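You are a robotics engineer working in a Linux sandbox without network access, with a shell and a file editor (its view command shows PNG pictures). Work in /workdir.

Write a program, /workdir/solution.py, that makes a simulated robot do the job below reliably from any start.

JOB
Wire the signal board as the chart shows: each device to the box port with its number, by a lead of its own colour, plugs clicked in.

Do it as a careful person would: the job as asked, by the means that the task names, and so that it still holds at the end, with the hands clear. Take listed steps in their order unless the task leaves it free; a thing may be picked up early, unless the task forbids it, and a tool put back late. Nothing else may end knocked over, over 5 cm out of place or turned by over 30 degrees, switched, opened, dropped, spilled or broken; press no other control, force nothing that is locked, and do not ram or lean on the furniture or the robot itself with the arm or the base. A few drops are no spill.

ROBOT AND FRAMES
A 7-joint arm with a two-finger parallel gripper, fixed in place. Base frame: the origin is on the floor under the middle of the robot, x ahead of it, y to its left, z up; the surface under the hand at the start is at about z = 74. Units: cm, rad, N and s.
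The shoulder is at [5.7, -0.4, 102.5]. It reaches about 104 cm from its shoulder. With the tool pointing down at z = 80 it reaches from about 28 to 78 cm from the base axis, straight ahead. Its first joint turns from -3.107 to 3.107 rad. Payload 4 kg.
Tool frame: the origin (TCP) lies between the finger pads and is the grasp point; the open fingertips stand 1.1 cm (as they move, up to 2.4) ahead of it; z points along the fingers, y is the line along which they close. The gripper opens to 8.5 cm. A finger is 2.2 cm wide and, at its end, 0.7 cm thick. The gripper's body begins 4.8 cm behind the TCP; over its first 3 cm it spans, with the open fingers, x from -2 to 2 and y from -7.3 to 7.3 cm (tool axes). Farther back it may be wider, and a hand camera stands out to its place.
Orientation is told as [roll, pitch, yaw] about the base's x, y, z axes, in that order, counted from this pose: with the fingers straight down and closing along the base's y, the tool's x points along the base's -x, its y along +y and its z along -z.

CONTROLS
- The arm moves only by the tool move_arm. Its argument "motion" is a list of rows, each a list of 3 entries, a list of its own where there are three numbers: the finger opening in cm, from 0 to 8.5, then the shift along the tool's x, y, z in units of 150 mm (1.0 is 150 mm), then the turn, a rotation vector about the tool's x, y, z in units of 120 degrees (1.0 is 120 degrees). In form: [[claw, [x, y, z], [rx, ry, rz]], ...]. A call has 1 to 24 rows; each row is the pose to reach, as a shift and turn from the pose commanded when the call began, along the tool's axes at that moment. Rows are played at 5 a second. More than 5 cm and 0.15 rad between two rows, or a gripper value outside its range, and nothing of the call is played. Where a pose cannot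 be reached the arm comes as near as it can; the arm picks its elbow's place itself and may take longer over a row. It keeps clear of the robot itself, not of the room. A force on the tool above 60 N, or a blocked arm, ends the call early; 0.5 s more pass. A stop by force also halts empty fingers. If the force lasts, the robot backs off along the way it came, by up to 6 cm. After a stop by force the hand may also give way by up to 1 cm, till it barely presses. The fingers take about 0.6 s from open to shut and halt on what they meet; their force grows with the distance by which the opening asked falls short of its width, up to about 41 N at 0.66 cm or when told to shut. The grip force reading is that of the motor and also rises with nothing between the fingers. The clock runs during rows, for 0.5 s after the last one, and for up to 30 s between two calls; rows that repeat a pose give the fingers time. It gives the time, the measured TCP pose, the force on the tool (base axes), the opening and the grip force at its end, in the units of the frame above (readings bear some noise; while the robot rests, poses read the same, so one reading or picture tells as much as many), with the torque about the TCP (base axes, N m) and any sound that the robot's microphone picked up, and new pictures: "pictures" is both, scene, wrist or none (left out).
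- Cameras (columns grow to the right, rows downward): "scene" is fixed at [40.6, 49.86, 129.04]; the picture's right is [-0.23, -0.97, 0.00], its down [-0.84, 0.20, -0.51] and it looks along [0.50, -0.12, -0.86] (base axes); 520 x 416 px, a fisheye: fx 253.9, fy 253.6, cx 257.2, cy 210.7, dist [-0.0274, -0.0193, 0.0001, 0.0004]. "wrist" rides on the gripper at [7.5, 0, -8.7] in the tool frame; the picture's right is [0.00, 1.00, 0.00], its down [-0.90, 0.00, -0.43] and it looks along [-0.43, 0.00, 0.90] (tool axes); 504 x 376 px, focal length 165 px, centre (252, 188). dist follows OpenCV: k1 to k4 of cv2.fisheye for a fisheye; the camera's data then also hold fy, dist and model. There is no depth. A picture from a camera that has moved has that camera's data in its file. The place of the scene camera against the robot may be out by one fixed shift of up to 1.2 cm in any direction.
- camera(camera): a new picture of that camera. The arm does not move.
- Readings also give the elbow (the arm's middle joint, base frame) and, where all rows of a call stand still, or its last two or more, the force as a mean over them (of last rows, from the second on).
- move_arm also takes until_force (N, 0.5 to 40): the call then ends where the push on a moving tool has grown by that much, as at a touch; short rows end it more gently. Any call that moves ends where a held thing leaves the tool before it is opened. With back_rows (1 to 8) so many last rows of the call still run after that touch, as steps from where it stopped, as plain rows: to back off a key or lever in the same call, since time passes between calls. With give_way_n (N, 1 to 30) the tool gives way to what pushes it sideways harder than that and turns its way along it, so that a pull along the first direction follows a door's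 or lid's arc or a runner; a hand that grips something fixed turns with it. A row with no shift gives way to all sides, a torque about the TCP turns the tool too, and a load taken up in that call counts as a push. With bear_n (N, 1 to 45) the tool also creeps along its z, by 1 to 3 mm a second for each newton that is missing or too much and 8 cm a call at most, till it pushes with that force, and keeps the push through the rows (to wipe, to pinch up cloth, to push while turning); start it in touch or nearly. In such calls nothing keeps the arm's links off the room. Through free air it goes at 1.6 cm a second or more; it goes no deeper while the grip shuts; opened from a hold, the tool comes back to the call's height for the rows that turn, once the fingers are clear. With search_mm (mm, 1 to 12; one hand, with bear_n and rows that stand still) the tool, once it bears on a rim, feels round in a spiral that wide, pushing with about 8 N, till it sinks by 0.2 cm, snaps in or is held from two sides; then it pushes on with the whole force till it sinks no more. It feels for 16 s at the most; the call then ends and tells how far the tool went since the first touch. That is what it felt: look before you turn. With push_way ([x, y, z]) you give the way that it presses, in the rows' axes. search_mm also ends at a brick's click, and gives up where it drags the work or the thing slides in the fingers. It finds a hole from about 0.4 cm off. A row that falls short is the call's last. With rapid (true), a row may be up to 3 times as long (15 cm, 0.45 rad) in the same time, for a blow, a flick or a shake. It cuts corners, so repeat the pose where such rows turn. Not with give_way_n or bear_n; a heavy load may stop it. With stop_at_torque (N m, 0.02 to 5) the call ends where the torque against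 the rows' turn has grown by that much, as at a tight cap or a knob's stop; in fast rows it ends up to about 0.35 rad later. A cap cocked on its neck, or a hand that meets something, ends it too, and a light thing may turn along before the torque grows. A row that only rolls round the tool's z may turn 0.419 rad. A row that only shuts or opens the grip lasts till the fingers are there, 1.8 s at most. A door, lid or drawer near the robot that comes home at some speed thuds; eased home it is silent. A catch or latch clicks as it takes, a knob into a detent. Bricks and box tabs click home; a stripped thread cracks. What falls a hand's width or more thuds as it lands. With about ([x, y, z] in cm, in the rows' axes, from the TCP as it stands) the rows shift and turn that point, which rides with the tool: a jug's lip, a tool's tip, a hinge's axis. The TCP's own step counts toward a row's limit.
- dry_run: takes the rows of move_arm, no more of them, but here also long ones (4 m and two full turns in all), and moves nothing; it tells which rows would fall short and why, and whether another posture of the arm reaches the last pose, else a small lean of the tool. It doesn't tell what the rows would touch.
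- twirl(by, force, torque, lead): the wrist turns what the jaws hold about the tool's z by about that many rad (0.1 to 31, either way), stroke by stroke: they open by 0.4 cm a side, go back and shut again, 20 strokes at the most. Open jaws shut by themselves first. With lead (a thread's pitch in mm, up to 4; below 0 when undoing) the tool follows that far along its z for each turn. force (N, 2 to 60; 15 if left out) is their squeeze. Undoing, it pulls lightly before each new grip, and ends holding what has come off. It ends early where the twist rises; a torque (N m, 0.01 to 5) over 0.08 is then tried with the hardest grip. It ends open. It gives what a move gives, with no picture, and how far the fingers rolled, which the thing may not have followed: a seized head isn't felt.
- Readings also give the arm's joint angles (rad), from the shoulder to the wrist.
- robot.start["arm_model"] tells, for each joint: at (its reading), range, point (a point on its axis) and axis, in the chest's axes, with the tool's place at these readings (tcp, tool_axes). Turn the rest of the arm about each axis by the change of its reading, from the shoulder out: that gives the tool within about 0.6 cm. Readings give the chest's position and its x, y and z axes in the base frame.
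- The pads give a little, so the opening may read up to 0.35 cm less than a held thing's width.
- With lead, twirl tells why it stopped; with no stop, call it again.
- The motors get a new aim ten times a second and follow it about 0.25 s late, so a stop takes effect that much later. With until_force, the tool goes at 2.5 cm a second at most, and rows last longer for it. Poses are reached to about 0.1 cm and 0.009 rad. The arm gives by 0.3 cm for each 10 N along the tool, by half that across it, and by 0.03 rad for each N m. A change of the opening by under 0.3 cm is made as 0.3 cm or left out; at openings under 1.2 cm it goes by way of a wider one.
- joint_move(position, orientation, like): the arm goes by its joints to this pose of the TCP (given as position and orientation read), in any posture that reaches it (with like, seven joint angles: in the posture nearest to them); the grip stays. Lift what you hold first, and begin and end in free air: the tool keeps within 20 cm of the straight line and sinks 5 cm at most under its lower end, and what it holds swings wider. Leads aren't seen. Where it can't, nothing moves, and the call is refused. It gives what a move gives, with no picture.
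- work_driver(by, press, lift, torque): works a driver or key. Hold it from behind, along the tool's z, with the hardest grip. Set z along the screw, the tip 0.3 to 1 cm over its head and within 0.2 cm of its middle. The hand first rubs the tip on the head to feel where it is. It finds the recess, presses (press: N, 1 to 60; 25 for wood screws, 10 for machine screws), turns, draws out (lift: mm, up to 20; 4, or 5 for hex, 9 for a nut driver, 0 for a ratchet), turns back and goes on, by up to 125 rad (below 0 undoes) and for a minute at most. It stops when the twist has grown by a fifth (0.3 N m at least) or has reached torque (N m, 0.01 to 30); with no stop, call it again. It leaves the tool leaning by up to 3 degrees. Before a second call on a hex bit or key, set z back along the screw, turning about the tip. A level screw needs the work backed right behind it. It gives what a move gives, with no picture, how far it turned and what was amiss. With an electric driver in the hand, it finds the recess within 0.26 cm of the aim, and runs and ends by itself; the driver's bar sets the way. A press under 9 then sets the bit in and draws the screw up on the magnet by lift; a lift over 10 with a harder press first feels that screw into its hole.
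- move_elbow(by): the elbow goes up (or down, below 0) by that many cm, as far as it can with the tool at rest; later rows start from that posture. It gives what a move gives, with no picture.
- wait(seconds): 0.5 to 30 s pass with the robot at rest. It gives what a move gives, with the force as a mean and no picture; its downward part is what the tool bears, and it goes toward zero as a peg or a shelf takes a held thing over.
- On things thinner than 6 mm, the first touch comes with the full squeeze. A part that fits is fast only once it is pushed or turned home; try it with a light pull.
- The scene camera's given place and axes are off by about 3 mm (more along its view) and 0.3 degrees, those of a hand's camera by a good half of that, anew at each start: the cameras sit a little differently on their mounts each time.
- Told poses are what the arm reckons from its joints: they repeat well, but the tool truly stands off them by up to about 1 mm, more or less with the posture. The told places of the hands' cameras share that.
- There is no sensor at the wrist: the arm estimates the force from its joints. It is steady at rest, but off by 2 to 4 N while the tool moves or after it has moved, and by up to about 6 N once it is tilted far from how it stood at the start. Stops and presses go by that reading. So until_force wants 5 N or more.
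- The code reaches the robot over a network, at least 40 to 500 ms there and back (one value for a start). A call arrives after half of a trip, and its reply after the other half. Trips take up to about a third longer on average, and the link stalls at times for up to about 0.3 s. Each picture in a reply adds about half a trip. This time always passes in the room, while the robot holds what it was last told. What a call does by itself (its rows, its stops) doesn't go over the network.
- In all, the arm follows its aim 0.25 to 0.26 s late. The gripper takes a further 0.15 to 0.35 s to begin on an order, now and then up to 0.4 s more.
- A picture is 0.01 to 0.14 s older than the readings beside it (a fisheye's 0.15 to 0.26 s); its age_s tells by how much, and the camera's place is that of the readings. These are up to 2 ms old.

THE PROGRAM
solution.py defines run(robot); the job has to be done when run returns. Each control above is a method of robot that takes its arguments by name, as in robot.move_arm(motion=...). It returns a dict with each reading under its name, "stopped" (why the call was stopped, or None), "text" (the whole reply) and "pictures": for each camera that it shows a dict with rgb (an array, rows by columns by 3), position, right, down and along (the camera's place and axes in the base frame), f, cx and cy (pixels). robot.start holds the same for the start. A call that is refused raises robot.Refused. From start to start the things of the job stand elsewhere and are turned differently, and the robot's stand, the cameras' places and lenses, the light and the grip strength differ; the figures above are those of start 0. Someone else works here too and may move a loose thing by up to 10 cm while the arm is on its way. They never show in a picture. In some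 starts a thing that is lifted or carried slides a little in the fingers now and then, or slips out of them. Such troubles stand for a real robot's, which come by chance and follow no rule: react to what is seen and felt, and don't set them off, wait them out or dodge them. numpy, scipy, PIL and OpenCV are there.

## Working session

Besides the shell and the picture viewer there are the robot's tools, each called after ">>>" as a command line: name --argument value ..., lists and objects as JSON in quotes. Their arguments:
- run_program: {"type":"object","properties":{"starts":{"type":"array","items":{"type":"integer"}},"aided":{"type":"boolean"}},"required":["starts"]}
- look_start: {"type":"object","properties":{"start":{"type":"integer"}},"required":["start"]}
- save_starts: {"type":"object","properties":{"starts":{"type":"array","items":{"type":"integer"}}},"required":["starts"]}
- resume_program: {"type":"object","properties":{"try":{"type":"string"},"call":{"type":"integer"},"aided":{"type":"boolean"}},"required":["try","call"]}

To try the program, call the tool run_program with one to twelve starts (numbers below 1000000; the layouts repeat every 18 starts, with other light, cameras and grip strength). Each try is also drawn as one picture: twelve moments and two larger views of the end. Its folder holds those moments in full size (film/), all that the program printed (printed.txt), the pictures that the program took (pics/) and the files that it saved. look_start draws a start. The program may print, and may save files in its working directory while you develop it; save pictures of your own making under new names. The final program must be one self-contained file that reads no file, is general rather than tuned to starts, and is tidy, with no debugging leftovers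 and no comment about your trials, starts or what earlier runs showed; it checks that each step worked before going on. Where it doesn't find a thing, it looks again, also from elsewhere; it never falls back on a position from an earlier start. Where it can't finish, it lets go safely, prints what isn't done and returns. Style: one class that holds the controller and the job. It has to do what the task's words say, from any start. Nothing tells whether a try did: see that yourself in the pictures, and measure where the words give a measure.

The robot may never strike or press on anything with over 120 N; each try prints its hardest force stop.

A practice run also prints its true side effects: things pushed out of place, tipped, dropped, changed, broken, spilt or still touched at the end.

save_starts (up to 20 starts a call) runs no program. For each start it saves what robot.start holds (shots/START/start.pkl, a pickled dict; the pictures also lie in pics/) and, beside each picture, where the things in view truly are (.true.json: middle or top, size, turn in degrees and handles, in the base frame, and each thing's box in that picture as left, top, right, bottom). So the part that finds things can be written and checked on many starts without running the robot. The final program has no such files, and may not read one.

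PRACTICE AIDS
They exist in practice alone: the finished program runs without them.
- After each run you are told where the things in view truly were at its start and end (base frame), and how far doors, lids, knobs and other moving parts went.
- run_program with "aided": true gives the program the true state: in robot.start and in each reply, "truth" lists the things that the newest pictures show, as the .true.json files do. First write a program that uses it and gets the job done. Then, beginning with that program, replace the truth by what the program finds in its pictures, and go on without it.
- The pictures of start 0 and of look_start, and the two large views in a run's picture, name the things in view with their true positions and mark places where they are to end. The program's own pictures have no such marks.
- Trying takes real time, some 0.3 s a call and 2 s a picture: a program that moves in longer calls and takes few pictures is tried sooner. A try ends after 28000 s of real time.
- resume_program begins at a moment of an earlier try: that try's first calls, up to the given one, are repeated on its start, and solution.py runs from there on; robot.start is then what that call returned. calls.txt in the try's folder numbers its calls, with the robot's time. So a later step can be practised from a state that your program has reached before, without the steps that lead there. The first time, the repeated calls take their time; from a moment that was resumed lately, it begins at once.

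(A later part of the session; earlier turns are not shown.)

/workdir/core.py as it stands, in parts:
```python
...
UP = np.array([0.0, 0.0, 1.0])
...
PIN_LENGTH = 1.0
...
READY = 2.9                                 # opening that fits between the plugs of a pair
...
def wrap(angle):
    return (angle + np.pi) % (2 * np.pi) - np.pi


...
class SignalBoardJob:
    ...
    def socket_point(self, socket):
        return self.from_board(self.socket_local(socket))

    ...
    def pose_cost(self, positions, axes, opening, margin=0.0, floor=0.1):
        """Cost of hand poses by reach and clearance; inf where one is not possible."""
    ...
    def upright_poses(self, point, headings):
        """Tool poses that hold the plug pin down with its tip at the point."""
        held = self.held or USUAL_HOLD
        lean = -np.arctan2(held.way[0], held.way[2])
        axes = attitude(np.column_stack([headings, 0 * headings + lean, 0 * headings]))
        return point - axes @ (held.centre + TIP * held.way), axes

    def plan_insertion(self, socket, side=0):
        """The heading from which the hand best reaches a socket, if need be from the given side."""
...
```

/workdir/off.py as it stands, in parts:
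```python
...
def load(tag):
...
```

```bash
cd /workdir; cat src/80_job.py; cat dev_common.py d_a.py build.sh
```

```text
    # ------------------------------------------------------------------- job

    def trace(self, *words):
        pass

    def survey(self):
        """Finds the board, the chart and the leads, and calibrates the hand's camera on the way."""
        self.take_ready_posture()
        self.grip(READY)
        for x, y in ((58, 6), (58, -20), (58, 30), (45, 0), (72, 0)):
            shot = self.look(np.array([x, y, self.table + BOARD_HEIGHT]), 44, 0, 0.25)
            self.board = shot and self.spot_board(shot)
            if self.board:
                break
        else:
            raise Trouble("the board was not found")
        self.chart = Record(origin=self.board.origin, axes=self.board.axes, low=(20, -60, -9), high=(60, 60, 28))
        overview = shot
        for aside in (0, 15, -15):
            shot = self.look(self.from_board([26, aside, 0]), 48, 0, 0.7)
            if shot and self.find_chart(shot):
                break
        views = [self.look(self.from_board([3, v, 0]), distance, heading, lean) for v, distance, heading, lean in
                 ((4, 20, 1.5, 0.35), (0, 21, 0, 0.1), (0, 20, 0, 0.65), (-4, 20, -1.5, 0.35))]
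        height = self.feel_height()
        scans = [self.look(self.from_board([u, v, -BOARD_HEIGHT]), 30, 0, 0.1) for u, v in
                 ((-4, -28), (18, -28), (18, 30), (-4, 30))]
        views, scans = [s for s in views if s], [s for s in scans if s]
        if not self.calibrate(views + scans, height):
            raise Trouble("the board could not be measured")
        self.read_table(overview)
        self.wires = self.read_wiring(views)
        if not self.wires:
            raise Trouble("the labels could not be read")
        self.sweep = 1 if self.to_board(self.arm.point[0])[1] < 3 else -1
        self.wires.sort(key=lambda wire: self.sweep * wire.port[1])
        u, v = np.meshgrid(np.arange(self.edge - 3, 40, 0.4), np.arange(-60, 60, 0.4), indexing="ij")
        self.ground = self.from_board(np.stack([u, v, 0 * u + 0.3 - BOARD_HEIGHT], -1))
        self.clutter = np.zeros(u.shape, bool)
        for shot in scans:
            self.take_stock(shot)

    def scan(self, point, distance=28):
        shot = self.look(point, distance, heading_of(point), 0.15, strict=0.5)
        return self.take_stock(shot) if shot else []

    def scan_table(self):
        for u, v in ((-4, -28), (18, -30), (18, 30), (-4, 30), (-12, 0), (30, 36), (30, -36), (4, 48), (4, -48), (17, 0)):
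            self.scan(self.from_board([u, v, -BOARD_HEIGHT]), 30)

    def best_of(self, plugs, rate):
        """The plug with the least sum of its rating and its grasp's cost, and that grasp."""
        rated = []
        for plug in plugs:
            grasp = np.isfinite(rate(plug)) and self.any_grasp(plug)
            if grasp:
                missed = sum(length(plug.centre - point) < 1.5 for point in self.misses)
                rated.append((rate(plug) + grasp.cost + 2 * (not grasp.for_plugging) + 3 * missed, len(rated), plug, grasp))
        return min(rated)[2:] if rated else (None, None)

    def search(self, colour, points, rate):
        """Looks round each point in turn for a plug in any attitude that can be grasped."""
        for point in points:
            plugs = self.inspect(colour, point, self.board.axes[:, 1], 8.0, heading_of(self.board.axes[:, 0]), 5.0)
            plug, grasp = self.best_of(plugs, rate)
            if plug:
                return plug, grasp
        return None, None

    def surroundings(self, point):
        """Points on the table that cover the area round this one, nearest first."""
        u, v, _ = self.to_board(point)
        places = [(np.clip(u + a, self.lane(), 18), v + b, 1 - BOARD_HEIGHT) for a in (0, -11, 11) for b in (0, -11, 11)]
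        places = sorted(set(places), key=lambda place: np.hypot(place[0] - u, place[1] - v))
        return list(self.from_board(places))

    def find_lead(self, wire, bend):
        """A measured plug of a loose lead of the wire's colour, and a grasp for it."""
        if wire.end is not None:
            point, wire.end = wire.end, None
            plug, grasp = self.search(wire.colour, self.surroundings(point), lambda p: length(p.centre - point) / 4)
            if plug:
                return plug, grasp
        while self.stale:
            self.scan(self.stale.pop())
        for _ in range(4):
            rough, grasp = self.best_of([p for p in self.loose if p.colour == wire.colour],
                                        lambda p: self.to_board(p.centre)[0] / 3 - 1.5 * bend * self.bend_of(p))
            if rough is None:
                self.scan_table()
                continue
            self.trace("chosen", rough.colour, self.to_board(rough.centre), np.degrees(heading_of(rough.way)), grasp.for_plugging, self.bend_of(rough))
            heading = heading_of(rough.centre) + 0.5 * wrap(heading_of(rough.way) - heading_of(rough.centre)) * grasp.for_plugging
            plugs = self.inspect(wire.colour, rough.centre, np.cross(UP, rough.way), 2.0, heading, 3.5)
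            plug, grasp = self.best_of(plugs, lambda p: 3 * length(p.centre - rough.centre))
            if plug:
                return plug, grasp
            self.forget(rough)
            self.scan(rough.centre)
        raise Trouble("no %s lead could be found" % wire.colour)

    def find_free_end(self, wire, anchor):
        """The measured second plug of a lead that has one end in the anchor socket, and a grasp for it."""
        base = self.socket_point(anchor)

        def rate(plug):
            known = any(length(plug.centre - other.centre) < 1.2 and plug.way @ other.way > 0.9 for other in wire.others)
            if known or length(plug.centre - base) > 28:
                return np.inf
            return length(plug.centre - wire.end) / 4 + 6 * abs(self.bend_of(plug))

        points = [p for p in self.surroundings(wire.end + 2 * self.board.axes[:, 0]) if length(p - base) < 24]
        return self.search(wire.colour, points, rate)

    def take_lead(self, wire, side):
        """Takes a loose lead by one plug; False if it first had to be laid within reach."""
        plug, grasp = self.find_lead(wire, side)
        wire.bend, wire.end = self.bend_of(plug), plug.centre
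        self.take(plug, grasp)
        self.stale.append(plug.centre - 4 * plug.way)
        self.loose = [p for p in self.loose if p.colour != plug.colour or length(p.centre - plug.centre) > 5.5]
        if not grasp.for_plugging:
            wire.end = self.lay_within_reach().centre
            return False
        self.clutter &= segment_distance(self.ground, plug.centre + 2 * plug.way, plug.centre - 17 * plug.way) > 6
        wire.others = [p for p in self.loose if p.colour == wire.colour]
        return True

    def plug_first_end(self, wire, side):
        heading = self.plan_insertion(wire.device, side)
        wire.end = self.carry_lead(wire.device, heading, wire.bend)
        self.insert(wire.device, heading)

    def advance(self, wire):
        """Takes the next step that a wire needs."""
        anchor = next((socket for socket in (wire.device, wire.port) if socket in self.seated), None)
        if anchor is None:
            side = np.sign(self.plan_insertion(wire.device))
            if self.take_lead(wire, side):
                self.plug_first_end(wire, side)
            return
        plug, grasp = self.find_free_end(wire, anchor)
        self.trace("FREE END", self.to_board(wire.end)[:2], plug and (self.to_board(plug.centre) + [0, 0, 4], np.degrees([heading_of(plug.way), np.arcsin(plug.way[2])]), grasp.for_plugging))
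        if plug is None:
            self.unplug(anchor, wire.colour)
            self.plug_first_end(wire, 0)
            return
        wire.end = plug.centre
        self.take(plug, grasp)
        if grasp.for_plugging:
            socket = wire.port if anchor == wire.device else wire.device
            heading = self.plan_insertion(socket)
            self.carry_free_end(anchor, socket, heading)
            self.insert(socket, heading)
        else:
            wire.end = self.stand_free_end(anchor).centre

    def recover(self, wire):
        """Gets the hand free after a step that failed, laying down what it holds."""
        if self.held is not None:
            wire.end = self.position + self.axes @ self.held.centre
            if abs(self.grip(0.0) - 2 * PLUG_RADIUS) > 0.6:
                self.held = None
        if self.held is None:
            self.grip(max(self.opening, READY))
            self.glide(self.aim[0] + 2 * UP - 3 * self.axes[:, 2], step=1.0)
            return
        self.glide(self.aim[0] + 4 * UP, step=1.0)
        anchor = next((socket for socket in (wire.device, wire.port) if socket in self.seated), None)
        wire.end = (self.stand_free_end(anchor) if anchor else self.lay_within_reach()).centre

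    def is_done(self, wire):
        return {wire.device, wire.port} <= self.seated

    def wire_up(self, wire):
        """Works on a wire till both its plugs are in, or its tries are used up."""
        step = self.advance
        for _ in range(16):
            if self.is_done(wire):
                break
            try:
                step(wire)
                step = self.advance
            except Trouble as trouble:
                self.trace("TROUBLE", trouble)
                step = self.recover
        return self.is_done(wire)



import pickle, time, sys, traceback
np.set_printoptions(precision=2, suppress=True, linewidth=220)
LOG = open("log.txt", "w")
class Counter:
    def __init__(self, robot, n=0):
        self.__dict__.update(r=robot, n=n, start=robot.start, Refused=robot.Refused, last=None)
    def __getattr__(self, name):
        f = getattr(self.r, name)
        def call(**k):
            self.n += 1
            self.last = f(**k)
            return self.last
        return call
class DevBase(SignalBoardJob):
    def __init__(self, robot, state=None):
        self.t0 = time.time(); self.shots = []
        if state:
            d = pickle.load(open(state, "rb")); n = d.pop("n")
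            self.__dict__.update(d); self.robot = Counter(robot, n)
            if "position" in robot.start: self.note(robot.start)
        else:
            super().__init__(Counter(robot))
    def checkpoint(self, name):
        d = {k: v for k, v in self.__dict__.items() if k not in ("robot", "shots", "t0", "reply")}
        d["n"] = self.robot.n
        d["reply"] = {k: v for k, v in self.reply.items() if k != "pictures"}
        pickle.dump(d, open("ck_%s.pkl" % name, "wb")); self.log("CHECKPOINT", name, "call", self.robot.n)
    def log(self, *a):
        print("[%5.0f %4.0f]" % (self.reply["time"], time.time() - self.t0), *a, file=LOG, flush=True)
    def shoot(self):
        s = super().shoot()
        self.shots.append(Record(rgb=s.rgb.astype(np.uint8), f=s.f, tcp=s.tcp, tool=s.tool, centre=s.centre, time=self.reply["time"], joints=self.joints, truth=self.robot.last.get("truth")))
        s.id = len(self.shots) - 1
        return s
    def play(self, poses, opening=None, **o):
        ok = super().play(poses, opening, **o)
        if not ok and not ("until_force" in o and self.reply["stopped"]):
            self.log("play failed:", self.position, self.joints, [l[:160] for l in self.reply["text"].split("\n") if l.startswith(("stopped", "out of"))])
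        return ok
    def swing(self, p, a, j):
        t = self.reply["time"]; q = self.joints
        ok = super().swing(p, a, j); self.log("swing", ok, "%.1fs" % (self.reply["time"] - t)); return ok
    def raise_elbow(self):
        t = self.reply["time"]; q = self.joints; p = self.position
        super().raise_elbow(); self.log("elbow", q, "->", self.joints, self.position - p, "%.1fs" % (self.reply["time"] - t))
    def dump(self, **extra):
        pickle.dump(dict(shots=self.shots, board=self.board, mount=self.mount, chart=self.chart, table=self.table, white=self.white, edge=self.edge, **extra), open("dump.pkl", "wb"))
    def trace(self, *a):
        self.log(*[np.round(x, 2) if isinstance(x, (float, np.floating)) else x for x in a], "#%d" % (len(self.shots) - 1))
    def scene(self):
        return self.robot.camera(camera="scene")
    def things(self, colour, near=None, reach=34, fresh=True):
        r = self.scene() if fresh else self.robot.last
        out = []
        for t in r.get("truth") or []:
            if colour in t["name"] and ("plug" in t["name"] or "lead" in t["name"]):
                c = np.array(t["centre"])
                if near is None or length(c - near) < reach:
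                    b = self.to_board(c) + [0, 0, 4]
                    if "plug" in t["name"]: out.append("P(%.1f %.1f %.1f t%d)" % (*b, t.get("tilt", 0)))
                    else: out.append("L(%.0f %.0f %.0f)" % tuple(b))
        return " ".join(out)
    def lead_state(self, A, reply=None):
        r = reply or self.robot.last
        T = r.get("truth") or []
        for t in T:
            if "lead" in t["name"]:
                c = np.array(t["corners"])
                for cc in (c, c[::-1]):
                    if length(cc[0] - A) < 3.6:
                        ps = [p for p in T if "plug" in p["name"] and length(np.array(p["centre"]) - cc[-1]) < 3.2]
                        ps.sort(key=lambda p: abs(length(np.array(p["centre"]) - cc[-1]) - 2.67))
                        B = np.array(ps[0]["centre"]) if ps else None
                        return cc, B
        return None, None
    def lead_text(self, A, sock):
        cc, B = self.lead_state(A)
        if cc is None: return "unseen"
        s = self.socket_local(sock) - [0, 0, 4]
        f = lambda p: "(%.0f %.0f %.0f)" % tuple(self.to_board(p) - s)
        if B is None: return "tail%s" % f(cc[-1]) + " via " + f(cc[1]) + f(cc[2])
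        w = unit(B - cc[-1])
        return "B(%5.1f %5.1f %4.1f h%4d p%3d)" % (*(self.to_board(B - 0.425 * w) - s), np.degrees(heading_of(w)), np.degrees(np.arcsin(w[2]))) + " via " + f(cc[1]) + f(cc[2])
class Dev(DevBase):
    colour = None
    def trace(self, *a):
        if a[0] == "FREE END" and self.robot.last.get("truth") is not None:
            a = a + ("|", self.lead_text(self.socket_point(self.wire.device) + 2.1 * UP, self.wire.device), "bend", self.wire.bend)
        super().trace(*a)
    def advance(self, wire):
        self.wire = wire; self.steps += 1
        if self.steps > 6: raise SystemExit
        super().advance(wire)
def run(robot):
    j = Dev(robot)
    try:
        j.survey(); j.log("survey", j.board.origin, len(j.loose))
        for k, w in enumerate(j.wires[:4]):
            j.steps = 0; j.checkpoint("w%d" % k); j.colour = w.colour
            if not j.wire_up(w): j.log("GAVE UP"); break
            j.look(j.from_board([3, j.slot_v(w.port[1]), 4]), 30, 0, 0.6)
    except SystemExit: j.log("STOPPED")
    except Exception:
        j.log(traceback.format_exc()[-900:])
    j.dump()
#!/bin/bash
# build.sh            -> final solution.py ; build.sh dev_file -> dev solution.py
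cd /workdir
cat $(ls src/*.py | grep -v 99_) > core.py
if [ -z "$1" ]; then cat core.py src/99_tail.py > solution.py; else cat core.py dev_common.py "$1" > solution.py; fi
python3 -m py_compile solution.py
```

View /workdir/start0/pics/000_scene.png

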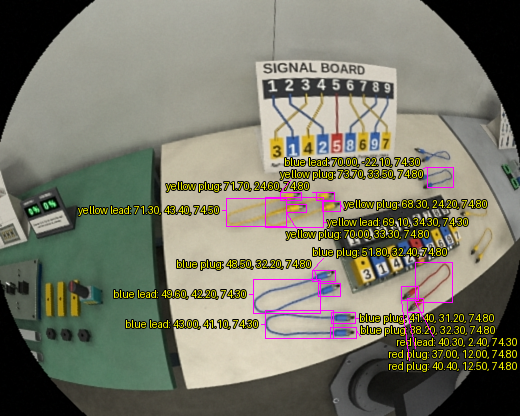

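```bash
cd /workdir; cat sm.py; cat shots.py; cat lg.sh; python3 sm.py 032; ls runs | tail -20; ls runs/032_start0 runs/032_start0/film
```

```text
import sys,glob,re
# compact summary of logs: sm.py run-number [starts]
for d in sorted(glob.glob('/workdir/runs/%s_start*'%sys.argv[1]),key=lambda d:int(d.split('start')[1])):
    st=d.split('start')[1]
    if len(sys.argv)>2 and st not in sys.argv[2:]: continue
    out=[]
    for l in open(d+'/log.txt'):
        m=re.match(r'\[ *(\d+) +\d+\] (.*)',l)
        if not m:
            if l.strip(): out.append('\n   '+l.strip()[:150])
            continue
        t,b=m.groups(); k=b.split()[0]; sh=b.split('#')[-1] if '#' in b else ''
        if k=='CHECKPOINT': out.append('\n %s@%s/%ss'%(b.split()[1],b.split()[3],t))
        elif k=='chosen': out.append('pick'+('' if 'True' in b else '(crude)'))
        elif k=='PECKS':
            s=re.match(r"PECKS \('(.)\w+', (\d)\) (\S+) \[(.*?)\]",b); out.append('%s%s:%d'%(s[1],s[2],len(s[4].split(',')))+('' if abs(float(s[3]))<0.25 else '(s%s)'%s[3]))
        elif k=='PUSH': out[-1]+='/%d%s'%(b.count('/'),'' if 'True' in b else ' NOCLICK')
        elif k=='FREE':
            n=[float(x) for x in re.findall(r'-?\d+\.?\d*',b.split('|')[0].split('#')[0])]
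            if 'None' in b: out.append('B:none#%s'%sh+' '+b.split('|')[-1].split('via')[0].strip()*('|' in b))
            else: out.append('B(%.1f %.0f h%d p%d)%s'%(n[2],n[3],n[5],n[6],'' if 'True' in b else 'crude'))
        elif k=='TROUBLE': out.append('!%s#%s'%(b[8:].split(' #')[0].replace('the ','')[-42:],sh))
        elif k=='set': out.append('set')
        elif k in('swing','measured','insertion','closing','hanging','grip','pecks','survey'): pass
        elif k=='elbow': out.append('e')
        else: out.append(b[:110])
    print('== start',st,' '.join(out))
from off import *
# shots.py run scale cols ids...
j,shots,D=load(sys.argv[1]); ims=[]
for k in sys.argv[4:]:
    im=bright(shots[int(k)])[:300].copy(); cv2.putText(im,k,(5,20),0,0.6,(255,0,255),2); ims.append(im)
save('s',ims,int(sys.argv[3]),float(sys.argv[2]))
#!/bin/bash
# lg.sh start [pattern-to-drop] [width]
R=$(ls -d /workdir/runs/*_start$1 | tail -1); echo $R; grep -vE "${2:-swing|felt|measured}" $R/log.txt | cut -c1-${3:-230}
== start 0 
 w0@26/54s pick e e !plug is out of reach#11 d1:1/2 B(-9.6 22 h-168 p-24) p0:2/8 
 w1@90/192s pick d3:1/2 B(-6.9 13 h-177 p-39) p1:1/3 
 w2@142/303s pick d0:1/2 B(-2.3 21 h-166 p-22) !fingers did not close on plug alone#33 B(-3.4 21 h166 p0)crude set B(-6.7 23 h163 p0)crude set B(-3.7 22 h165 p0)crude set B(-6.3 23 h161 p0)crude set STOPPED
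== start 2 
 w0@26/58s pick d1:2/8 B(-1.3 20 h169 p-22) !fingers did not close on plug alone#17 B(-4.4 21 h159 p-15) p0:2(s0.43)/3 
 w1@102/224s pick d3:1/2 B(-6.7 11 h-171 p-41) p1:1/3 
 w2@154/345s pick d0:1/2 B(2.5 21 h-151 p-33) !fingers did not close on plug alone#37 B(-5.9 21 h170 p0)crude set B(-7.6 20 h176 p0)crude set B(-7.4 22 h172 p0)crude set e B(-7.2 21 h172 p0)crude set STOPPED
== start 4 
 w0@26/60s pick d1:1/2 B:none#29 B( -5.0   6.4  2.0 h-172 p-30) d1:1/3 B:none#47 B( -6.2   6.1  1.3 h-177 p-20) d1:1/2 B(-3.6 21 h173 p-23) !fingers did not close on plug alone#53 B(-6.8 19 h-178 p-14)crude set B(-7.2 18 h-174 p-11)crude set STOPPED
== start 5 e 
 w0@27/58s pick(crude) set d1:1/3 B(-8.0 20 h-169 p-23) !fingers did not close on plug alone#15 B(-10.9 19 h-175 p0)crude set B(-10.5 14 h-150 p0)crude set B(-11.5 19 h178 p0)crude set STOPPED
== start 7 
 w0@26/59s pick e d1:1/3 B(-2.5 20 h163 p-25) !fingers did not close on plug alone#19 B(-5.2 21 h166 p-24) p0:1(s0.74)/2 NOCLICK !plug did not click in#23 B(7.7 23 h126 p0)crude !fingers met something beside plug#41 B(4.5 20 h18 p-27) p0:1/3 
 w1@173/352s pick !fingers met something beside plug#51 set !fingers met something beside plug#55 !fingers met something beside plug#57 !fingers met something beside plug#59 !fingers met something beside plug#61 STOPPED
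== start 8 
 w0@26/53s pick d1:1/2 B:none#29 B(-20.0   9.4 -5.0 h 159 p-70) !fingers did not close on plug alone#29 B:none#47 unseen bend -1.0 #47 !fingers did not close on plug alone#47 B:none#65 unseen bend -1.0 #65 !fingers did not close on plug alone#65 B:none#83 unseen bend -1.0 #83 !fingers did not close on plug alone#83 B:none#101 unseen bend -1.0 #101 !fingers did not close on plug alone#101 STOPPED
026_start7
027_start0
027_start2
027_start4
028_start0
028_start2
028_start4
028_start7
029_start0
029_start2
029_start4
029_start7
030_start0
031_start0
032_start0
032_start2
032_start4
032_start5
032_start7
032_start8
runs/032_start0:
calls.txt
ck_w0.pkl
ck_w1.pkl
ck_w2.pkl
dump.pkl
film
film.png
log.txt
pics
printed.txt
solution.py

runs/032_start0/film:
00_0s.png
01_31s.png
02_59s.png
03_79s.png
04_108s.png
05_141s.png
06_177s.png
07_223s.png
08_280s.png
09_333s.png
10_419s.png
11_518s.png
```

```bash
cd /workdir; for s in 0 2 4 5 7; do echo == $s; grep -E "FREE|grip|TROUBLE" runs/032_start$s/log.txt | cut -c1-260; done
```

```text
== 0
[   65   40] TROUBLE the plug is out of reach #11
[   87   55] grip 1.55 41.3 [-0.53 -0.07  1.92] [0.69 0.   0.72] [46.    0.    0.    0.62 -0.1 ] [-108.61   46.01   -0.11] #13
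[  125   92] FREE END [-8.2 21.6] (array([-9.56, 21.95,  1.36]), array([-168.88,  -24.06]), True) | B( -9.5   9.4  1.4 h-170 p-21) via (5 11 10)(3 13 8) bend 1.0 #15
[  140   97] grip 1.52 40.7 [-0.28 -0.02  1.59] [ 0.64 -0.    0.77] [50.   0.   0.   1.2 -0.1] [-169.11   26.13    0.17] #15
[  213  166] grip 1.55 40.7 [-0.5  -0.    1.93] [ 0.69 -0.    0.72] [46.    0.    0.    0.62 -0.1 ] [-87.98  46.12  -0.29] #19
[  253  200] FREE END [-13.6  13.2] (array([-6.91, 12.8 ,  2.11]), array([-177.14,  -39.64]), True) | B( -6.9   8.7  2.2 h-177 p-38) via (3 11 13)(3 11 13) bend -1.0 #21
[  265  204] grip 1.52 41.2 [-0.37 -0.04  1.92] [ 0.74 -0.    0.67] [42.   0.   0.   0.9 -0.1] [-177.36    2.29   -0.11] #21
[  327  264] grip 1.55 40.8 [-0.52 -0.08  1.88] [ 0.64 -0.    0.77] [50.    0.    0.    0.62 -0.1 ] [103.17  50.19   0.11] #25
[  385  333] FREE END [-13.6  25.8] (array([-2.26, 21.09,  1.29]), array([-166.83,  -22.22]), True) | unseen bend -1.0 #33
[  399  342] grip 0.0 30.9 [-0.65  0.06  2.54] [ 0.65 -0.    0.76] [50.    0.   15.    0.62 -0.1 ] [-179.6    25.78   15.47] #33
[  399  342] TROUBLE the fingers did not close on the plug alone #33
[  412  353] FREE END [-2.26 21.09] (array([-3.38, 21.01,  0.8 ]), array([166.2,  -0. ]), False) | unseen bend -1.0 #35
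[  424  358] grip 1.55 41.2 [-0.08 -0.02  2.25] [ 1. -0. -0.] [0.   0.   9.   0.35 0.  ] [166.08  -0.11   8.77] #35
[  441  373] FREE END [-10.6   25.02] (array([-6.74, 23.37,  0.8 ]), array([163.95,  -0.  ]), False) | unseen bend -1.0 #37
[  452  378] grip 1.55 41.2 [0.03 0.04 1.79] [ 1. -0.  0.] [0.   0.   0.   0.62 0.  ] [163.79   0.11   0.11] #37
[  469  394] FREE END [-10.6   25.02] (array([-3.66, 21.6 ,  0.8 ]), array([165.71,  -0.  ]), False) | unseen bend -1.0 #39
[  480  398] grip 1.52 41.0 [-0.04 -0.06  2.17] [ 1. -0.  0.] [0.   0.   9.   0.35 0.  ] [165.39   0.23   9.11] #39
[  497  415] FREE END [-10.6   25.02] (array([-6.33, 23.33,  0.8 ]), array([161.01,  -0.  ]), False) | unseen bend -1.0 #41
[  508  420] grip 1.55 41.3 [-0.02  0.    1.81] [ 1.  0. -0.] [0.   0.   0.   0.62 0.  ] [161.09  -0.23  -0.11] #41
== 2
[   79   51] grip 1.56 30.8 [-0.57  0.04  1.83] [0.64 0.   0.77] [50.    0.    0.    0.62 -0.1 ] [-79.5   50.08  -0.11] #11
[  146  107] FREE END [-13.6  21.6] (array([-1.34, 20.49,  1.47]), array([169.9 , -22.36]), True) | B( -0.0   0.0  6.0 h -90 p-87) via (8 8 12)(8 9 13) bend -1.0 #17
[  160  115] grip 0.32 31.2 [-0.7  -0.01  2.  ] [ 0.65 -0.    0.76] [50.    0.   15.    0.62 -0.1 ] [157.2   25.73  15.41] #17
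[  160  115] TROUBLE the fingers did not close on the plug alone #17
[  172  124] FREE END [-1.34 20.49] (array([-4.37, 20.69,  1.25]), array([159.36, -15.38]), True) | B( -4.4   8.1  1.2 h 160 p-13) via (9 8 8)(8 8 9) bend -1.0 #19
[  184  132] grip 1.56 30.4 [-0.58 -0.13  2.08] [ 0.69 -0.    0.72] [46.    0.   15.    0.62 -0.1 ] [146.88  28.99  16.73] #19
[  248  189] grip 1.56 30.9 [-0.52 -0.01  1.95] [ 0.69 -0.    0.72] [46.    0.    0.    0.62 -0.1 ] [-93.71  46.01  -0.11] #23
[  293  229] FREE END [-13.6  13.2] (array([-6.72, 10.95,  2.22]), array([-171.2 ,  -41.87]), True) | B( -6.8   6.7  2.2 h-171 p-38) via (3 11 13)(3 11 13) bend -1.0 #25
[  306  236] grip 1.56 31.0 [-0.48  0.03  1.9 ] [0.7  0.   0.72] [46.   0.  15.   0.9 -0.1] [178.11   2.86  11.12] #25
[  369  303] grip 1.56 30.8 [-0.55  0.01  1.92] [0.64 0.   0.77] [50.    0.    0.    0.62 -0.1 ] [112.51  50.19  -0.11] #29
[  432  371] FREE END [-13.6  25.8] (array([ 2.45, 21.45,  2.05]), array([-151.15,  -33.65]), True) | unseen bend -1.0 #37
[  446  382] grip 0.0 23.8 [-0.19  0.06  1.59] [0.65 0.01 0.76] [50.   0.  30.   1.2 -0.1] [-173.87   11.17   25.38] #37
[  446  382] TROUBLE the fingers did not close on the plug alone #37
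[  487  414] FREE END [ 2.45 21.45] (array([-5.89, 20.91,  0.8 ]), array([170.37,  -0.  ]), False) | unseen bend -1.0 #47
[  500  420] grip 1.56 30.8 [-0.09 -0.02  2.26] [ 1.  0. -0.] [0.   0.   9.   0.35 0.  ] [170.37  -0.     8.71] #47
[  520  438] FREE END [-11.86  23.39] (array([-7.63, 20.42,  0.8 ]), array([176.96,  -0.  ]), False) | tail(-6 3 1) via (7 7 3)(7 8 5) bend -1.0 #49
[  535  445] grip 1.52 30.6 [0.01 0.   1.77] [1. 0. 0.] [0.   0.   0.   0.62 0.  ] [177.02   0.17  -0.11] #49
[  555  461] FREE END [-11.86  23.39] (array([-7.43, 21.58,  0.8 ]), array([172.35,  -0.  ]), False) | tail(-5 4 1) via (8 7 3)(7 8 5) bend -1.0 #51
[  569  467] grip 1.52 30.7 [0.02 0.07 1.75] [ 1. -0. -0.] [0.   0.   0.   0.62 0.  ] [172.32  -0.17  -0.11] #51
[  591  483] FREE END [-10.6   25.02] (array([-7.22, 21.44,  0.8 ]), array([172.23,  -0.  ]), False) | tail(-5 4 1) via (8 7 3)(8 7 5) bend -1.0 #53
[  604  488] grip 1.52 31.0 [0.04 0.02 1.73] [ 1.  0. -0.] [0.   0.   0.   0.62 0.  ] [172.38  -0.23  -0.17] #53
== 4
[   80   47] grip 1.56 34.5 [-0.51  0.04  1.93] [ 0.65 -0.    0.76] [50.    0.    0.    0.62 -0.1 ] [-94.97  49.79  -0.11] #11
[  166  115] FREE END [-13.6  21.6] None | B( -5.0   6.4  2.0 h-172 p-30) via (5 10 12)(5 10 13) bend -1.0 #29
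[  178  120] grip 1.56 34.7 [-0.29 -0.04  1.86] [0.64 0.   0.77] 0 [-89.47 -39.99   0.29] #29
[  267  191] FREE END [-13.6  21.6] None | B( -6.2   6.1  1.3 h-177 p-20) via (6 10 9)(5 11 11) bend -1.0 #47
[  278  196] grip 1.56 35.0 [-0.35 -0.05  1.87] [0.64 0.   0.77] 0 [-90.1  -39.88   0.11] #47
[  330  242] FREE END [-13.6  21.6] (array([-3.63, 20.59,  1.45]), array([173.76, -23.9 ]), True) | B( -3.7   8.0  1.4 h 175 p-21) via (7 10 12)(6 10 13) bend -1.0 #53
[  345  254] grip 0.0 27.2 [-0.37  0.09  1.86] [0.64 0.   0.77] [50.   0.  15.   0.9 -0.1] [160.81  24.47  15.58] #53
[  345  254] TROUBLE the fingers did not close on the plug alone #53
[  358  267] FREE END [-3.63 20.59] (array([-6.84, 18.54,  0.98]), array([-178.89,  -14.4 ]), False) | B( -7.0   5.9  1.2 h-177 p-11) via (5 10 8)(5 11 9) bend -1.0 #55
[  369  274] grip 1.56 34.5 [0.74 0.01 2.23] [-0.91  0.    0.42] [-25.     0.     0.     0.35   0.  ] [  1.01 -10.66   0.11] #55
[  384  290] FREE END [-11.86  19.19] (array([-7.17, 18.24,  0.99]), array([-174.48,  -11.64]), False) | B( -7.3   5.6  1.1 h-173 p -9) via (5 10 8)(5 11 9) bend -1.0 #57
[  398  297] grip 1.56 34.9 [-0.32 -0.01  1.99] [ 0.91 -0.    0.42] [25.    0.    9.    0.62  0.  ] [-178.4    13.18    8.88] #57
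== 5
[   76   49] grip 1.56 27.0 [-0.    0.06  1.84] [-1.    0.01 -0.  ] [0.   0.   0.   0.62 0.  ] [59.28  0.17  0.11] #11
[  108   74] grip 1.52 26.8 [-0.54 -0.02  1.88] [ 0.64 -0.    0.77] [50.    0.    0.    0.62 -0.1 ] [63.4  50.02 -0.8 ] #13
[  155  114] FREE END [-10.9  21.6] (array([-7.97, 19.75,  1.35]), array([-169.49,  -23.38]), True) | B( -8.0   7.1  1.3 h-167 p-20) via (3 11 11)(3 12 11) bend 0 #15
[  168  122] grip 0.36 23.6 [-0.26 -0.05  1.65] [ 0.63 -0.16  0.76] [ 50.  -10.    0.    1.2  -0.1] [-179.6    26.81   -0.17] #15
[  168  122] TROUBLE the fingers did not close on the plug alone #15
[  181  131] FREE END [-7.97 19.75] (array([-10.91,  19.4 ,   0.8 ]), array([-175.55,   -0.  ]), False) | B(-11.0   6.8  0.7 h-175 p  0) via (3 11 7)(-9 7 1) bend 0 #17
[  189  134] grip 1.52 26.6 [-0.02 -0.02  1.84] [-1. -0.  0.] [0.   0.   0.   0.62 0.  ] [ 4.5  -0.11  0.11] #17
[  204  150] FREE END [-11.77  13.37] (array([-10.53,  14.  ,   0.8 ]), array([-150.58,   -0.  ]), False) | B(-10.6   1.3  0.7 h-149 p  0) via (0 11 6)(0 12 6) bend 0 #19
[  212  155] grip 1.52 27.0 [-0.    0.05  1.88] [-1. -0. -0.] [0.   0.   0.   0.62 0.  ] [29.43  0.11  0.29] #19
[  228  169] FREE END [-11.86  19.19] (array([-11.47,  19.16,   0.8 ]), array([178.54,  -0.  ]), False) | B(-11.5   6.5  0.8 h 180 p -2) via (2 11 6)(-9 7 1) bend 0 #21
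[  236  173] grip 1.56 26.4 [0.05 0.03 1.8 ] [-1. -0.  0.] [0.   0.   0.   0.62 0.  ] [-1.18 -0.29 -0.11] #21
== 7
[   81   52] grip 1.56 28.8 [-0.55 -0.02  1.92] [0.64 0.   0.77] [50.    0.    0.    0.62 -0.1 ] [-70.57  50.08   0.17] #11
[  141  103] FREE END [-13.6  21.6] (array([-2.46, 20.45,  1.48]), array([163.91, -25.24]), True) | B( -2.5   7.9  1.4 h 163 p-22) via (8 8 12)(7 9 13) bend -1.0 #19
[  155  110] grip 0.34 25.5 [-0.55  0.1   2.11] [ 0.69 -0.    0.72] [46.    0.   15.    0.62 -0.1 ] [152.21  19.71  14.61] #19
[  155  110] TROUBLE the fingers did not close on the plug alone #19
[  174  124] FREE END [-2.46 20.45] (array([-5.15, 20.76,  1.39]), array([166.33, -24.28]), True) | B( -5.2   8.3  1.4 h 167 p-20) via (6 9 10)(6 10 11) bend -1.0 #23
[  187  132] grip 1.48 28.4 [-0.54 -0.06  1.85] [ 0.64 -0.    0.77] [50.   0.  15.   0.9 -0.1] [153.82  24.24  14.9 ] #23
[  215  162] TROUBLE the plug did not click in #23
[  275  221] FREE END [ 9.21 16.55] (array([ 7.67, 23.24,  0.8 ]), array([126.92,   0.  ]), False) | tail(0 5 11) via (10 7 2)(7 11 11) bend -1.0 #41
[  284  229] TROUBLE the fingers met something beside the plug #41
[  306  259] FREE END [ 7.67 23.24] (array([ 4.55, 20.42,  1.8 ]), array([ 18.91, -27.61]), True) | tail(1 5 10) via (8 6 7)(6 8 9) bend -1.0 #47
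[  318  266] grip 1.56 28.9 [-0.63 -0.11  2.  ] [0.49 0.1  0.87] [ 54.    10.   -45.     0.62  -0.1 ] [ 64.89  13.64 -40.22] #47
[  373  325] TROUBLE the fingers met something beside the plug #51
[  394  337] grip 1.56 28.9 [0.08 0.08 2.09] [ 1.    0.01 -0.  ] [0.   0.   0.   0.62 0.  ] [-90.1   -0.06   0.23] #53
[  418  357] TROUBLE the fingers met something beside the plug #55
[  435  368] TROUBLE the fingers met something beside the plug #57
[  454  382] TROUBLE the fingers met something beside the plug #59
[  472  393] TROUBLE the fingers met something beside the plug #61
```

```bash
cd /workdir; cat t_ins.py off.py ed.py; python3 - <<'E'
import pickle
d=pickle.load(open('/workdir/shots/0/start.pkl','rb'))
print(d['arm_model']['range']); print(d['arm_model']['point'])
E
```

```text
from off import *
import itertools
j,shots,D=load('019_start0')
perm={0:2,1:0,2:3,3:1,4:4,5:7,6:5,7:8,8:6}
j.wires=sorted([Record(device=("device",d),port=("port",p),colour="blue") for d,p in perm.items()],key=lambda w:w.port[1])
j.trace=lambda *a:None
ch=j.chart; rel=ch.origin-j.board.origin
for lean in (46,52):
  a=np.radians(90-lean)
  j.held=Record(centre=np.array([-0.68,0,1.95]),way=np.array([np.sin(a),0,np.cos(a)]))
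  for x,y in itertools.product((46.25,56.25,66.25),(2,17)):
    j.board.origin=np.array([x,y,78.0]); ch.origin=j.board.origin+rel; j.seated=set(); out=[]
    for w in j.wires:
        for s in (w.device,w.port):
            hs=np.radians(np.arange(-180,180,5))
            P,A=j.upright_poses(j.socket_point(s)-PIN_LENGTH*UP,hs)
            c=j.pose_cost(P,A,READY-0.4)+0.5*j.pose_cost(P+5*UP,A,READY-0.4)
            u=np.radians(-110 if s[0]=="device" else -90)
            t=c+1.5*np.abs(wrap(hs-u)); b=np.argmin(t)
            out.append("%s%d:%4d/%.1f"%(s[0][0],s[1],np.degrees(hs[b]),c[b])); j.seated.add(s)
    print(lean,x,y," ".join(out[::2])); print("            "," ".join(out[1::2]))
# offline helpers
import pickle,glob,sys,numpy as np,cv2,time
from core import *
np.set_printoptions(precision=2,suppress=True,linewidth=200)
class FakeRobot:
    class Refused(Exception): pass
def load(tag):
    d=sorted(glob.glob('runs/*'+tag))[-1]
    st=int(d.split('start')[-1])
    D=pickle.load(open(d+'/dump.pkl','rb'))
    r=FakeRobot(); r.start=pickle.load(open('shots/%d/start.pkl'%(st%18),'rb'))
    j=SignalBoardJob(r); j.mount=D['mount']; j.board=D['board']; j.chart=D['chart']
    for k in ('table','white','edge'):
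        if k in D: setattr(j,k,D[k])
    shots=[]
    for s in D['shots']:
        s.rgb=s.rgb.astype(np.float32); s.tints={}
        if not hasattr(s,'free'):
            rows,columns=np.indices(s.rgb.shape[:2])
            s.free=(rows<s.centre[1]+4.5+0.6*np.maximum(np.abs(columns-s.centre[0])-50,0)).astype(np.float32)
        shots.append(s)
    return j,shots,D
def save(name,ims,cols=1,scale=1):
    ims=[np.clip(i,0,255).astype(np.uint8) for i in ims]
    ims=[np.dstack([i]*3) if i.ndim==2 else i for i in ims]
    H=max(i.shape[0] for i in ims);W=max(i.shape[1] for i in ims)
    ims=[cv2.copyMakeBorder(i,0,H-i.shape[0]+2,0,W-i.shape[1]+2,cv2.BORDER_CONSTANT) for i in ims]
    while len(ims)%cols: ims.append(ims[0]*0)
    im=np.vstack([np.hstack(ims[i:i+cols]) for i in range(0,len(ims),cols)])
    if scale!=1: im=cv2.resize(im,None,fx=scale,fy=scale,interpolation=cv2.INTER_CUBIC if scale>1 else cv2.INTER_AREA)
    cv2.imwrite('v/'+name+'.png',im[...,::-1])
def draw_plug(j,s,im,p,col=(255,0,255),k=1):
    f=axes_from(p.way,np.cross(p.way,p.centre-j.eye(s)[0])); c=np.array([level(a) for a in np.arange(16)*np.pi/8])@f.T
    for part in (BARREL,PIN):
        r=(j.project(s,np.concatenate([p.centre+a*p.way+b*c for a,b in part]))+.5)*k-.5
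        cv2.polylines(im,[(cv2.convexHull(r.astype(np.float32))*16).astype(np.int32)],True,col,1,cv2.LINE_AA,4)
def bright(s): return np.clip(s.rgb*210/np.percentile(s.rgb,90),0,255).astype(np.uint8).copy()
def sub(path, a, b, count=1):
    path='/workdir/src/'+path
    s=open(path).read(); assert a in s, (path,a); open(path,'w').write(s.replace(a,b,count))
def between(path, start, end, new):
    path='/workdir/src/'+path
    s=open(path).read(); a=s.index(start); b=s.index(end,a) if end else len(s); open(path,'w').write(s[:a]+new+s[b:])
[[-3.05433, 3.05433], [-2.19911, 2.19911], [-3.05433, 3.05433], [0.03491, 2.53073], [-3.05433, 3.05433], [-2.04204, 2.04204], [-3.05433, 3.05433]]
[[6.0, 0.0, -12.84], [5.67, -0.42, 0.0], [9.47, -4.23, 20.35], [14.11, -7.07, 40.68], [28.97, -20.95, 36.04], [36.31, -28.22, 33.69], [36.31, -28.19, 16.95]]
```

```bash
cd /workdir; cat > t_ins2.py <<'E'
from off import *
import itertools
j,shots,D=load('032_start0')
perm={0:2,1:0,2:3,3:1,4:4,5:7,6:5,7:8,8:6}
j.wires=sorted([Record(device=("device",d),port=("port",p),colour="blue") for d,p in perm.items()],key=lambda w:w.port[1])
j.trace=lambda *a:None
ch=j.chart; rel=ch.origin-j.board.origin
print(rel, j.arm.point[0])
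for al in (55,65,75):
  a=np.radians(al)
  j.held=Record(centre=np.array([0.3,0,1.85]),way=np.array([-np.sin(a),0,np.cos(a)]))
  for x,y in itertools.product((46.25,56.25,66.25),(-3,17)):
    j.board.origin=np.array([x,y,78.0]); ch.origin=j.board.origin+rel; j.seated=set(); out=[]
    for w in j.wires:
        for s in (w.device,w.port):
            hs=np.radians(np.arange(-180,180,5))
            P,A=j.upright_poses(j.socket_point(s)-PIN_LENGTH*UP,hs)
            c=j.pose_cost(P,A,READY-0.4)+0.5*j.pose_cost(P+5*UP,A,READY-0.4)
            u=np.radians(90)
            t=c+1.0*np.abs(wrap(hs-u)); b=np.argmin(t)
            out.append("%s%d:%4d/%.1f"%(s[0][0],s[1],np.degrees(hs[b]),c[b])); j.seated.add(s)
    print("%2d %2d %3d"%(al,x,y)," ".join(out[1::2]))
    if al==65: print("         "," ".join(out[::2]))
E
python3 t_ins2.py
```

```text
[30.22  9.98 -4.01] [ 6.01 -0.01 89.65]
55 46  -3 p0:  90/0.5 p1:  90/0.5 p2:  90/0.5 p3:  90/0.5 p4:  90/0.5 p5:  90/0.5 p6:  90/0.5 p7:  85/0.5 p8:  80/0.5
55 46  17 p0:  90/0.5 p1:  90/0.5 p2:  90/0.5 p3:  90/0.5 p4:  90/0.5 p5:  90/0.5 p6:  90/0.5 p7:  90/0.5 p8:  90/0.5
55 56  -3 p0:  90/0.5 p1:  90/0.5 p2:  90/0.5 p3:  90/0.5 p4:  90/0.5 p5:  85/0.5 p6:  85/0.6 p7:  80/0.6 p8:  70/0.5
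55 56  17 p0:  90/0.5 p1:  90/0.5 p2:  90/0.5 p3:  90/0.5 p4:  90/0.5 p5:  90/0.5 p6:  90/0.5 p7:  90/0.5 p8:  90/0.5
55 66  -3 p0:  90/0.5 p1:  85/0.5 p2:  85/0.5 p3:  80/0.5 p4:  75/0.5 p5:  75/0.7 p6:  70/0.5 p7:  65/1.2 p8:  59/0.5
55 66  17 p0:  90/0.5 p1:  90/0.5 p2:  90/0.5 p3:  90/0.5 p4:  90/0.5 p5:  90/0.5 p6:  85/0.5 p7:  85/0.5 p8:  80/0.5
65 46  -3 p0:  90/0.5 p1:  90/0.5 p2:  90/0.5 p3:  90/0.5 p4:  90/0.5 p5:  90/0.5 p6:  85/0.6 p7:  75/0.5 p8:  70/0.5
          d1: 105/0.8 d3:  90/0.9 d0: -70/0.7 d2:-180/inf d4:  90/0.8 d6:  90/0.7 d8:  75/0.5 d5:  29/4.5 d7:  29/2.6
65 46  17 p0:  90/0.6 p1:  90/0.6 p2:  90/0.6 p3:  90/0.6 p4:  90/0.5 p5:  90/0.5 p6:  90/0.5 p7:  90/0.5 p8:  90/0.5
          d1: 115/0.5 d3: 115/0.6 d0:  10/1.2 d2:   0/1.5 d4: 115/0.6 d6: 105/0.8 d8:  90/0.9 d5: -29/5.2 d7:-180/inf
65 56  -3 p0:  90/0.5 p1:  90/0.5 p2:  90/0.5 p3:  90/0.5 p4:  85/0.5 p5:  80/0.5 p6:  75/0.6 p7:  75/0.7 p8:  65/0.5
          d1:  90/0.5 d3:  90/0.5 d0: -14/1.2 d2: -25/1.3 d4:  90/0.5 d6:  80/0.5 d8:  70/0.5 d5:  25/1.3 d7:  14/1.1
65 56  17 p0:  90/0.5 p1:  90/0.5 p2:  90/0.5 p3:  90/0.5 p4:  90/0.5 p5:  90/0.5 p6:  90/0.5 p7:  90/0.5 p8:  90/0.5
          d1:  90/0.5 d3:  90/0.5 d0:  10/0.6 d2:   0/0.9 d4:  90/0.5 d6:  90/0.5 d8:  90/0.5 d5: -14/1.3 d7: -25/1.4
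65 66  -3 p0:  85/0.5 p1:  85/0.5 p2:  80/0.5 p3:  80/0.5 p4:  75/0.5 p5:  70/0.9 p6:  65/1.1 p7:  65/1.4 p8:  55/0.5
          d1:  90/0.5 d3:  90/0.5 d0:  29/0.7 d2:  29/0.5 d4:  85/0.5 d6:  75/0.5 d8:  65/0.5 d5:  20/0.5 d7:  10/0.5
65 66  17 p0:  90/0.5 p1:  90/0.5 p2:  90/0.5 p3:  90/0.5 p4:  85/0.5 p5:  85/0.5 p6:  85/0.5 p7:  80/0.5 p8:  80/0.6
          d1:  90/0.5 d3:  90/0.5 d0:  29/0.5 d2:  29/0.5 d4:  90/0.5 d6:  90/0.5 d8:  85/0.5 d5:  29/0.7 d7:  29/0.5
75 46  -3 p0: 110/0.9 p1: 110/1.2 p2: 110/1.4 p3: 110/1.6 p4: 110/2.0 p5:-180/inf p6:  80/0.9 p7:  70/0.5 p8:  65/0.5
75 46  17 p0: 110/0.5 p1: 110/0.5 p2: 110/0.5 p3: 110/0.6 p4: 110/0.8 p5: 110/1.0 p6:  95/0.5 p7:  90/0.5 p8:  90/0.5
75 56  -3 p0: -50/0.5 p1:-180/inf p2:-180/inf p3:-180/inf p4:-180/inf p5:-180/inf p6:  80/1.2 p7:  70/0.7 p8:  59/0.5
75 56  17 p0: 110/1.2 p1: 110/1.3 p2: 110/1.5 p3: 110/2.2 p4: 110/3.2 p5:-180/inf p6:  90/0.5 p7:  85/0.5 p8:  80/0.5
75 66  -3 p0: -40/0.5 p1:-180/inf p2:-180/inf p3:-180/inf p4:-180/inf p5:-180/inf p6:-180/inf p7:-180/inf p8:  55/0.5
75 66  17 p0: -25/0.5 p1:-180/inf p2:-180/inf p3:-180/inf p4:-180/inf p5:-180/inf p6:  80/0.6 p7:  80/0.5 p8:  75/0.5
```

```bash
cd /workdir; grep -E "FREE|chosen|measured" runs/032_start8/log.txt | cut -c1-200 | head -5; python3 shots.py 032_start8 1 2 10 11; python3 - <<'E'
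from off import *
j,shots,D=load('032_start0')
j.trace=lambda *a:None
t=time.time(); j.plan_insertion(("port",3)); print(time.time()-t)
E
```

```text
[   53   34] chosen blue [-7.99 25.61 -3.2 ] -70.0 True -1.0 #9
[   60   39] measured [-8.02 25.62  0.8 ] [-72.41  -0.  ] 0.99 #11
[   60   39] measured [-4.83 26.64  0.8 ] [-72.18  -0.  ] 0.99 #11
[  122   90] measured [ 1.28 31.43  0.8 ] [-99.77   0.  ] 0.85 #19
[  149  114] measured [ 1.31 31.54  0.8 ] [-99.7  -0. ] 0.95 #29
0.04421687126159668
```

View /workdir/v/s.png

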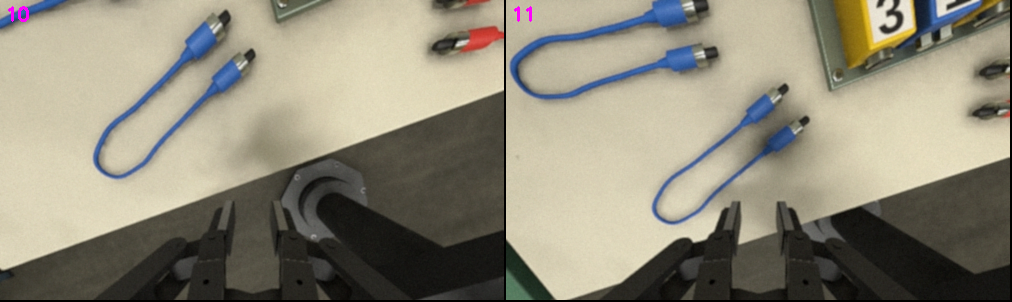

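```bash
cd /workdir; python3 shots.py 032_start2 1.0 2 20 26 37 53
```

```text
(no output)
```

View /workdir/v/s.png

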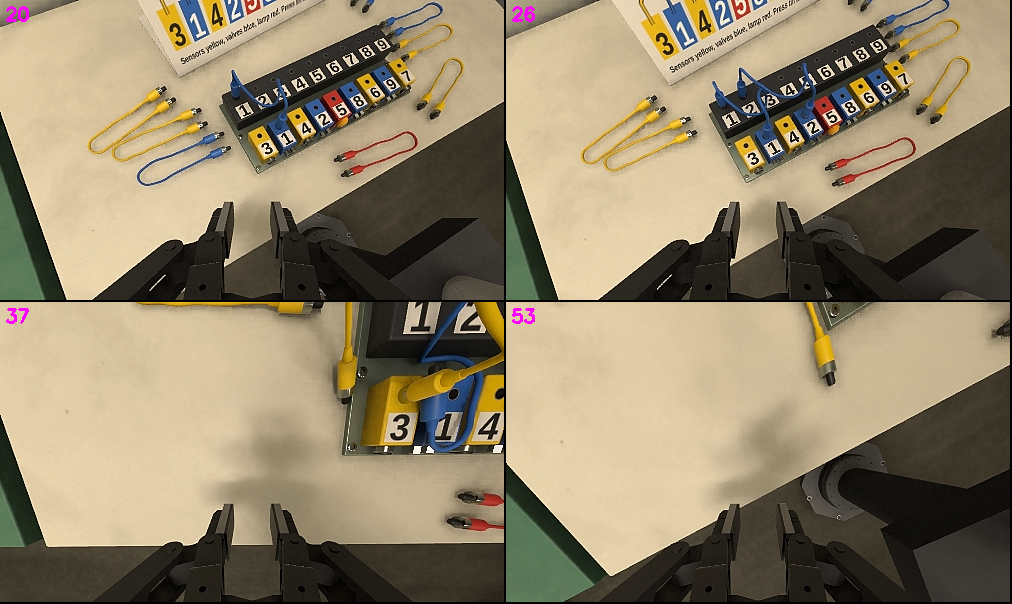

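```bash
cd /workdir; grep -E "insertion|PECK|PUSH|hang" runs/032_start2/log.txt | cut -c1-200 | tail -8; awk '$1>=165 && $1<=195' runs/032_start2/calls.txt | cut -c1-200; sed -n 170,172p runs/032_start2/calls.txt | cut -c1-300
```

```text
[  308  237] insertion ('port', 1) -90.0 0.45 #25
[  330  269] PECKS ('port', 1) 0.03 [-0.29] [0. 0.] #25
[  335  275] PUSH True -0.52/8 -0.67/15 -1.11/14 [-0.03  0.04] [0. 0.] #25
[  345  285] insertion ('device', 0) -95.0 2.12 #26
[  371  305] insertion ('device', 0) -95.0 2.19 #29
[  386  319] hanging #29
[  402  340] PECKS ('device', 0) -0.0 [-0.28] [0. 0.] #29
[  405  346] PUSH True -0.56/7 -1.14/8 [0.01 0.03] [0. 0.] #29
165 367.5 s move_arm
166 369.3 s move_arm
167 370.9 s move_arm
168 376.2 s move_arm
169 381.8 s move_arm
170 385.6 s wait
171 389.8 s move_arm
172 394.1 s move_arm
173 395.7 s move_arm
174 398.2 s move_arm
175 399.6 s move_arm
176 402.1 s move_arm
177 403.7 s move_arm
178 405.2 s move_arm
179 406.2 s move_arm
180 407.8 s move_arm
181 409.7 s move_arm
182 413.6 s move_arm
183 413.9 s camera
184 416.0 s move_arm
185 416.2 s camera
186 418.6 s move_arm
187 418.8 s camera
188 420.9 s move_arm
189 421.2 s camera
190 423.7 s move_arm
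191 424.0 s camera
192 426.1 s move_arm
193 426.3 s camera
194 429.3 s move_arm
195 429.6 s camera
170 385.6 s wait
171 389.8 s move_arm
172 394.1 s move_arm
```

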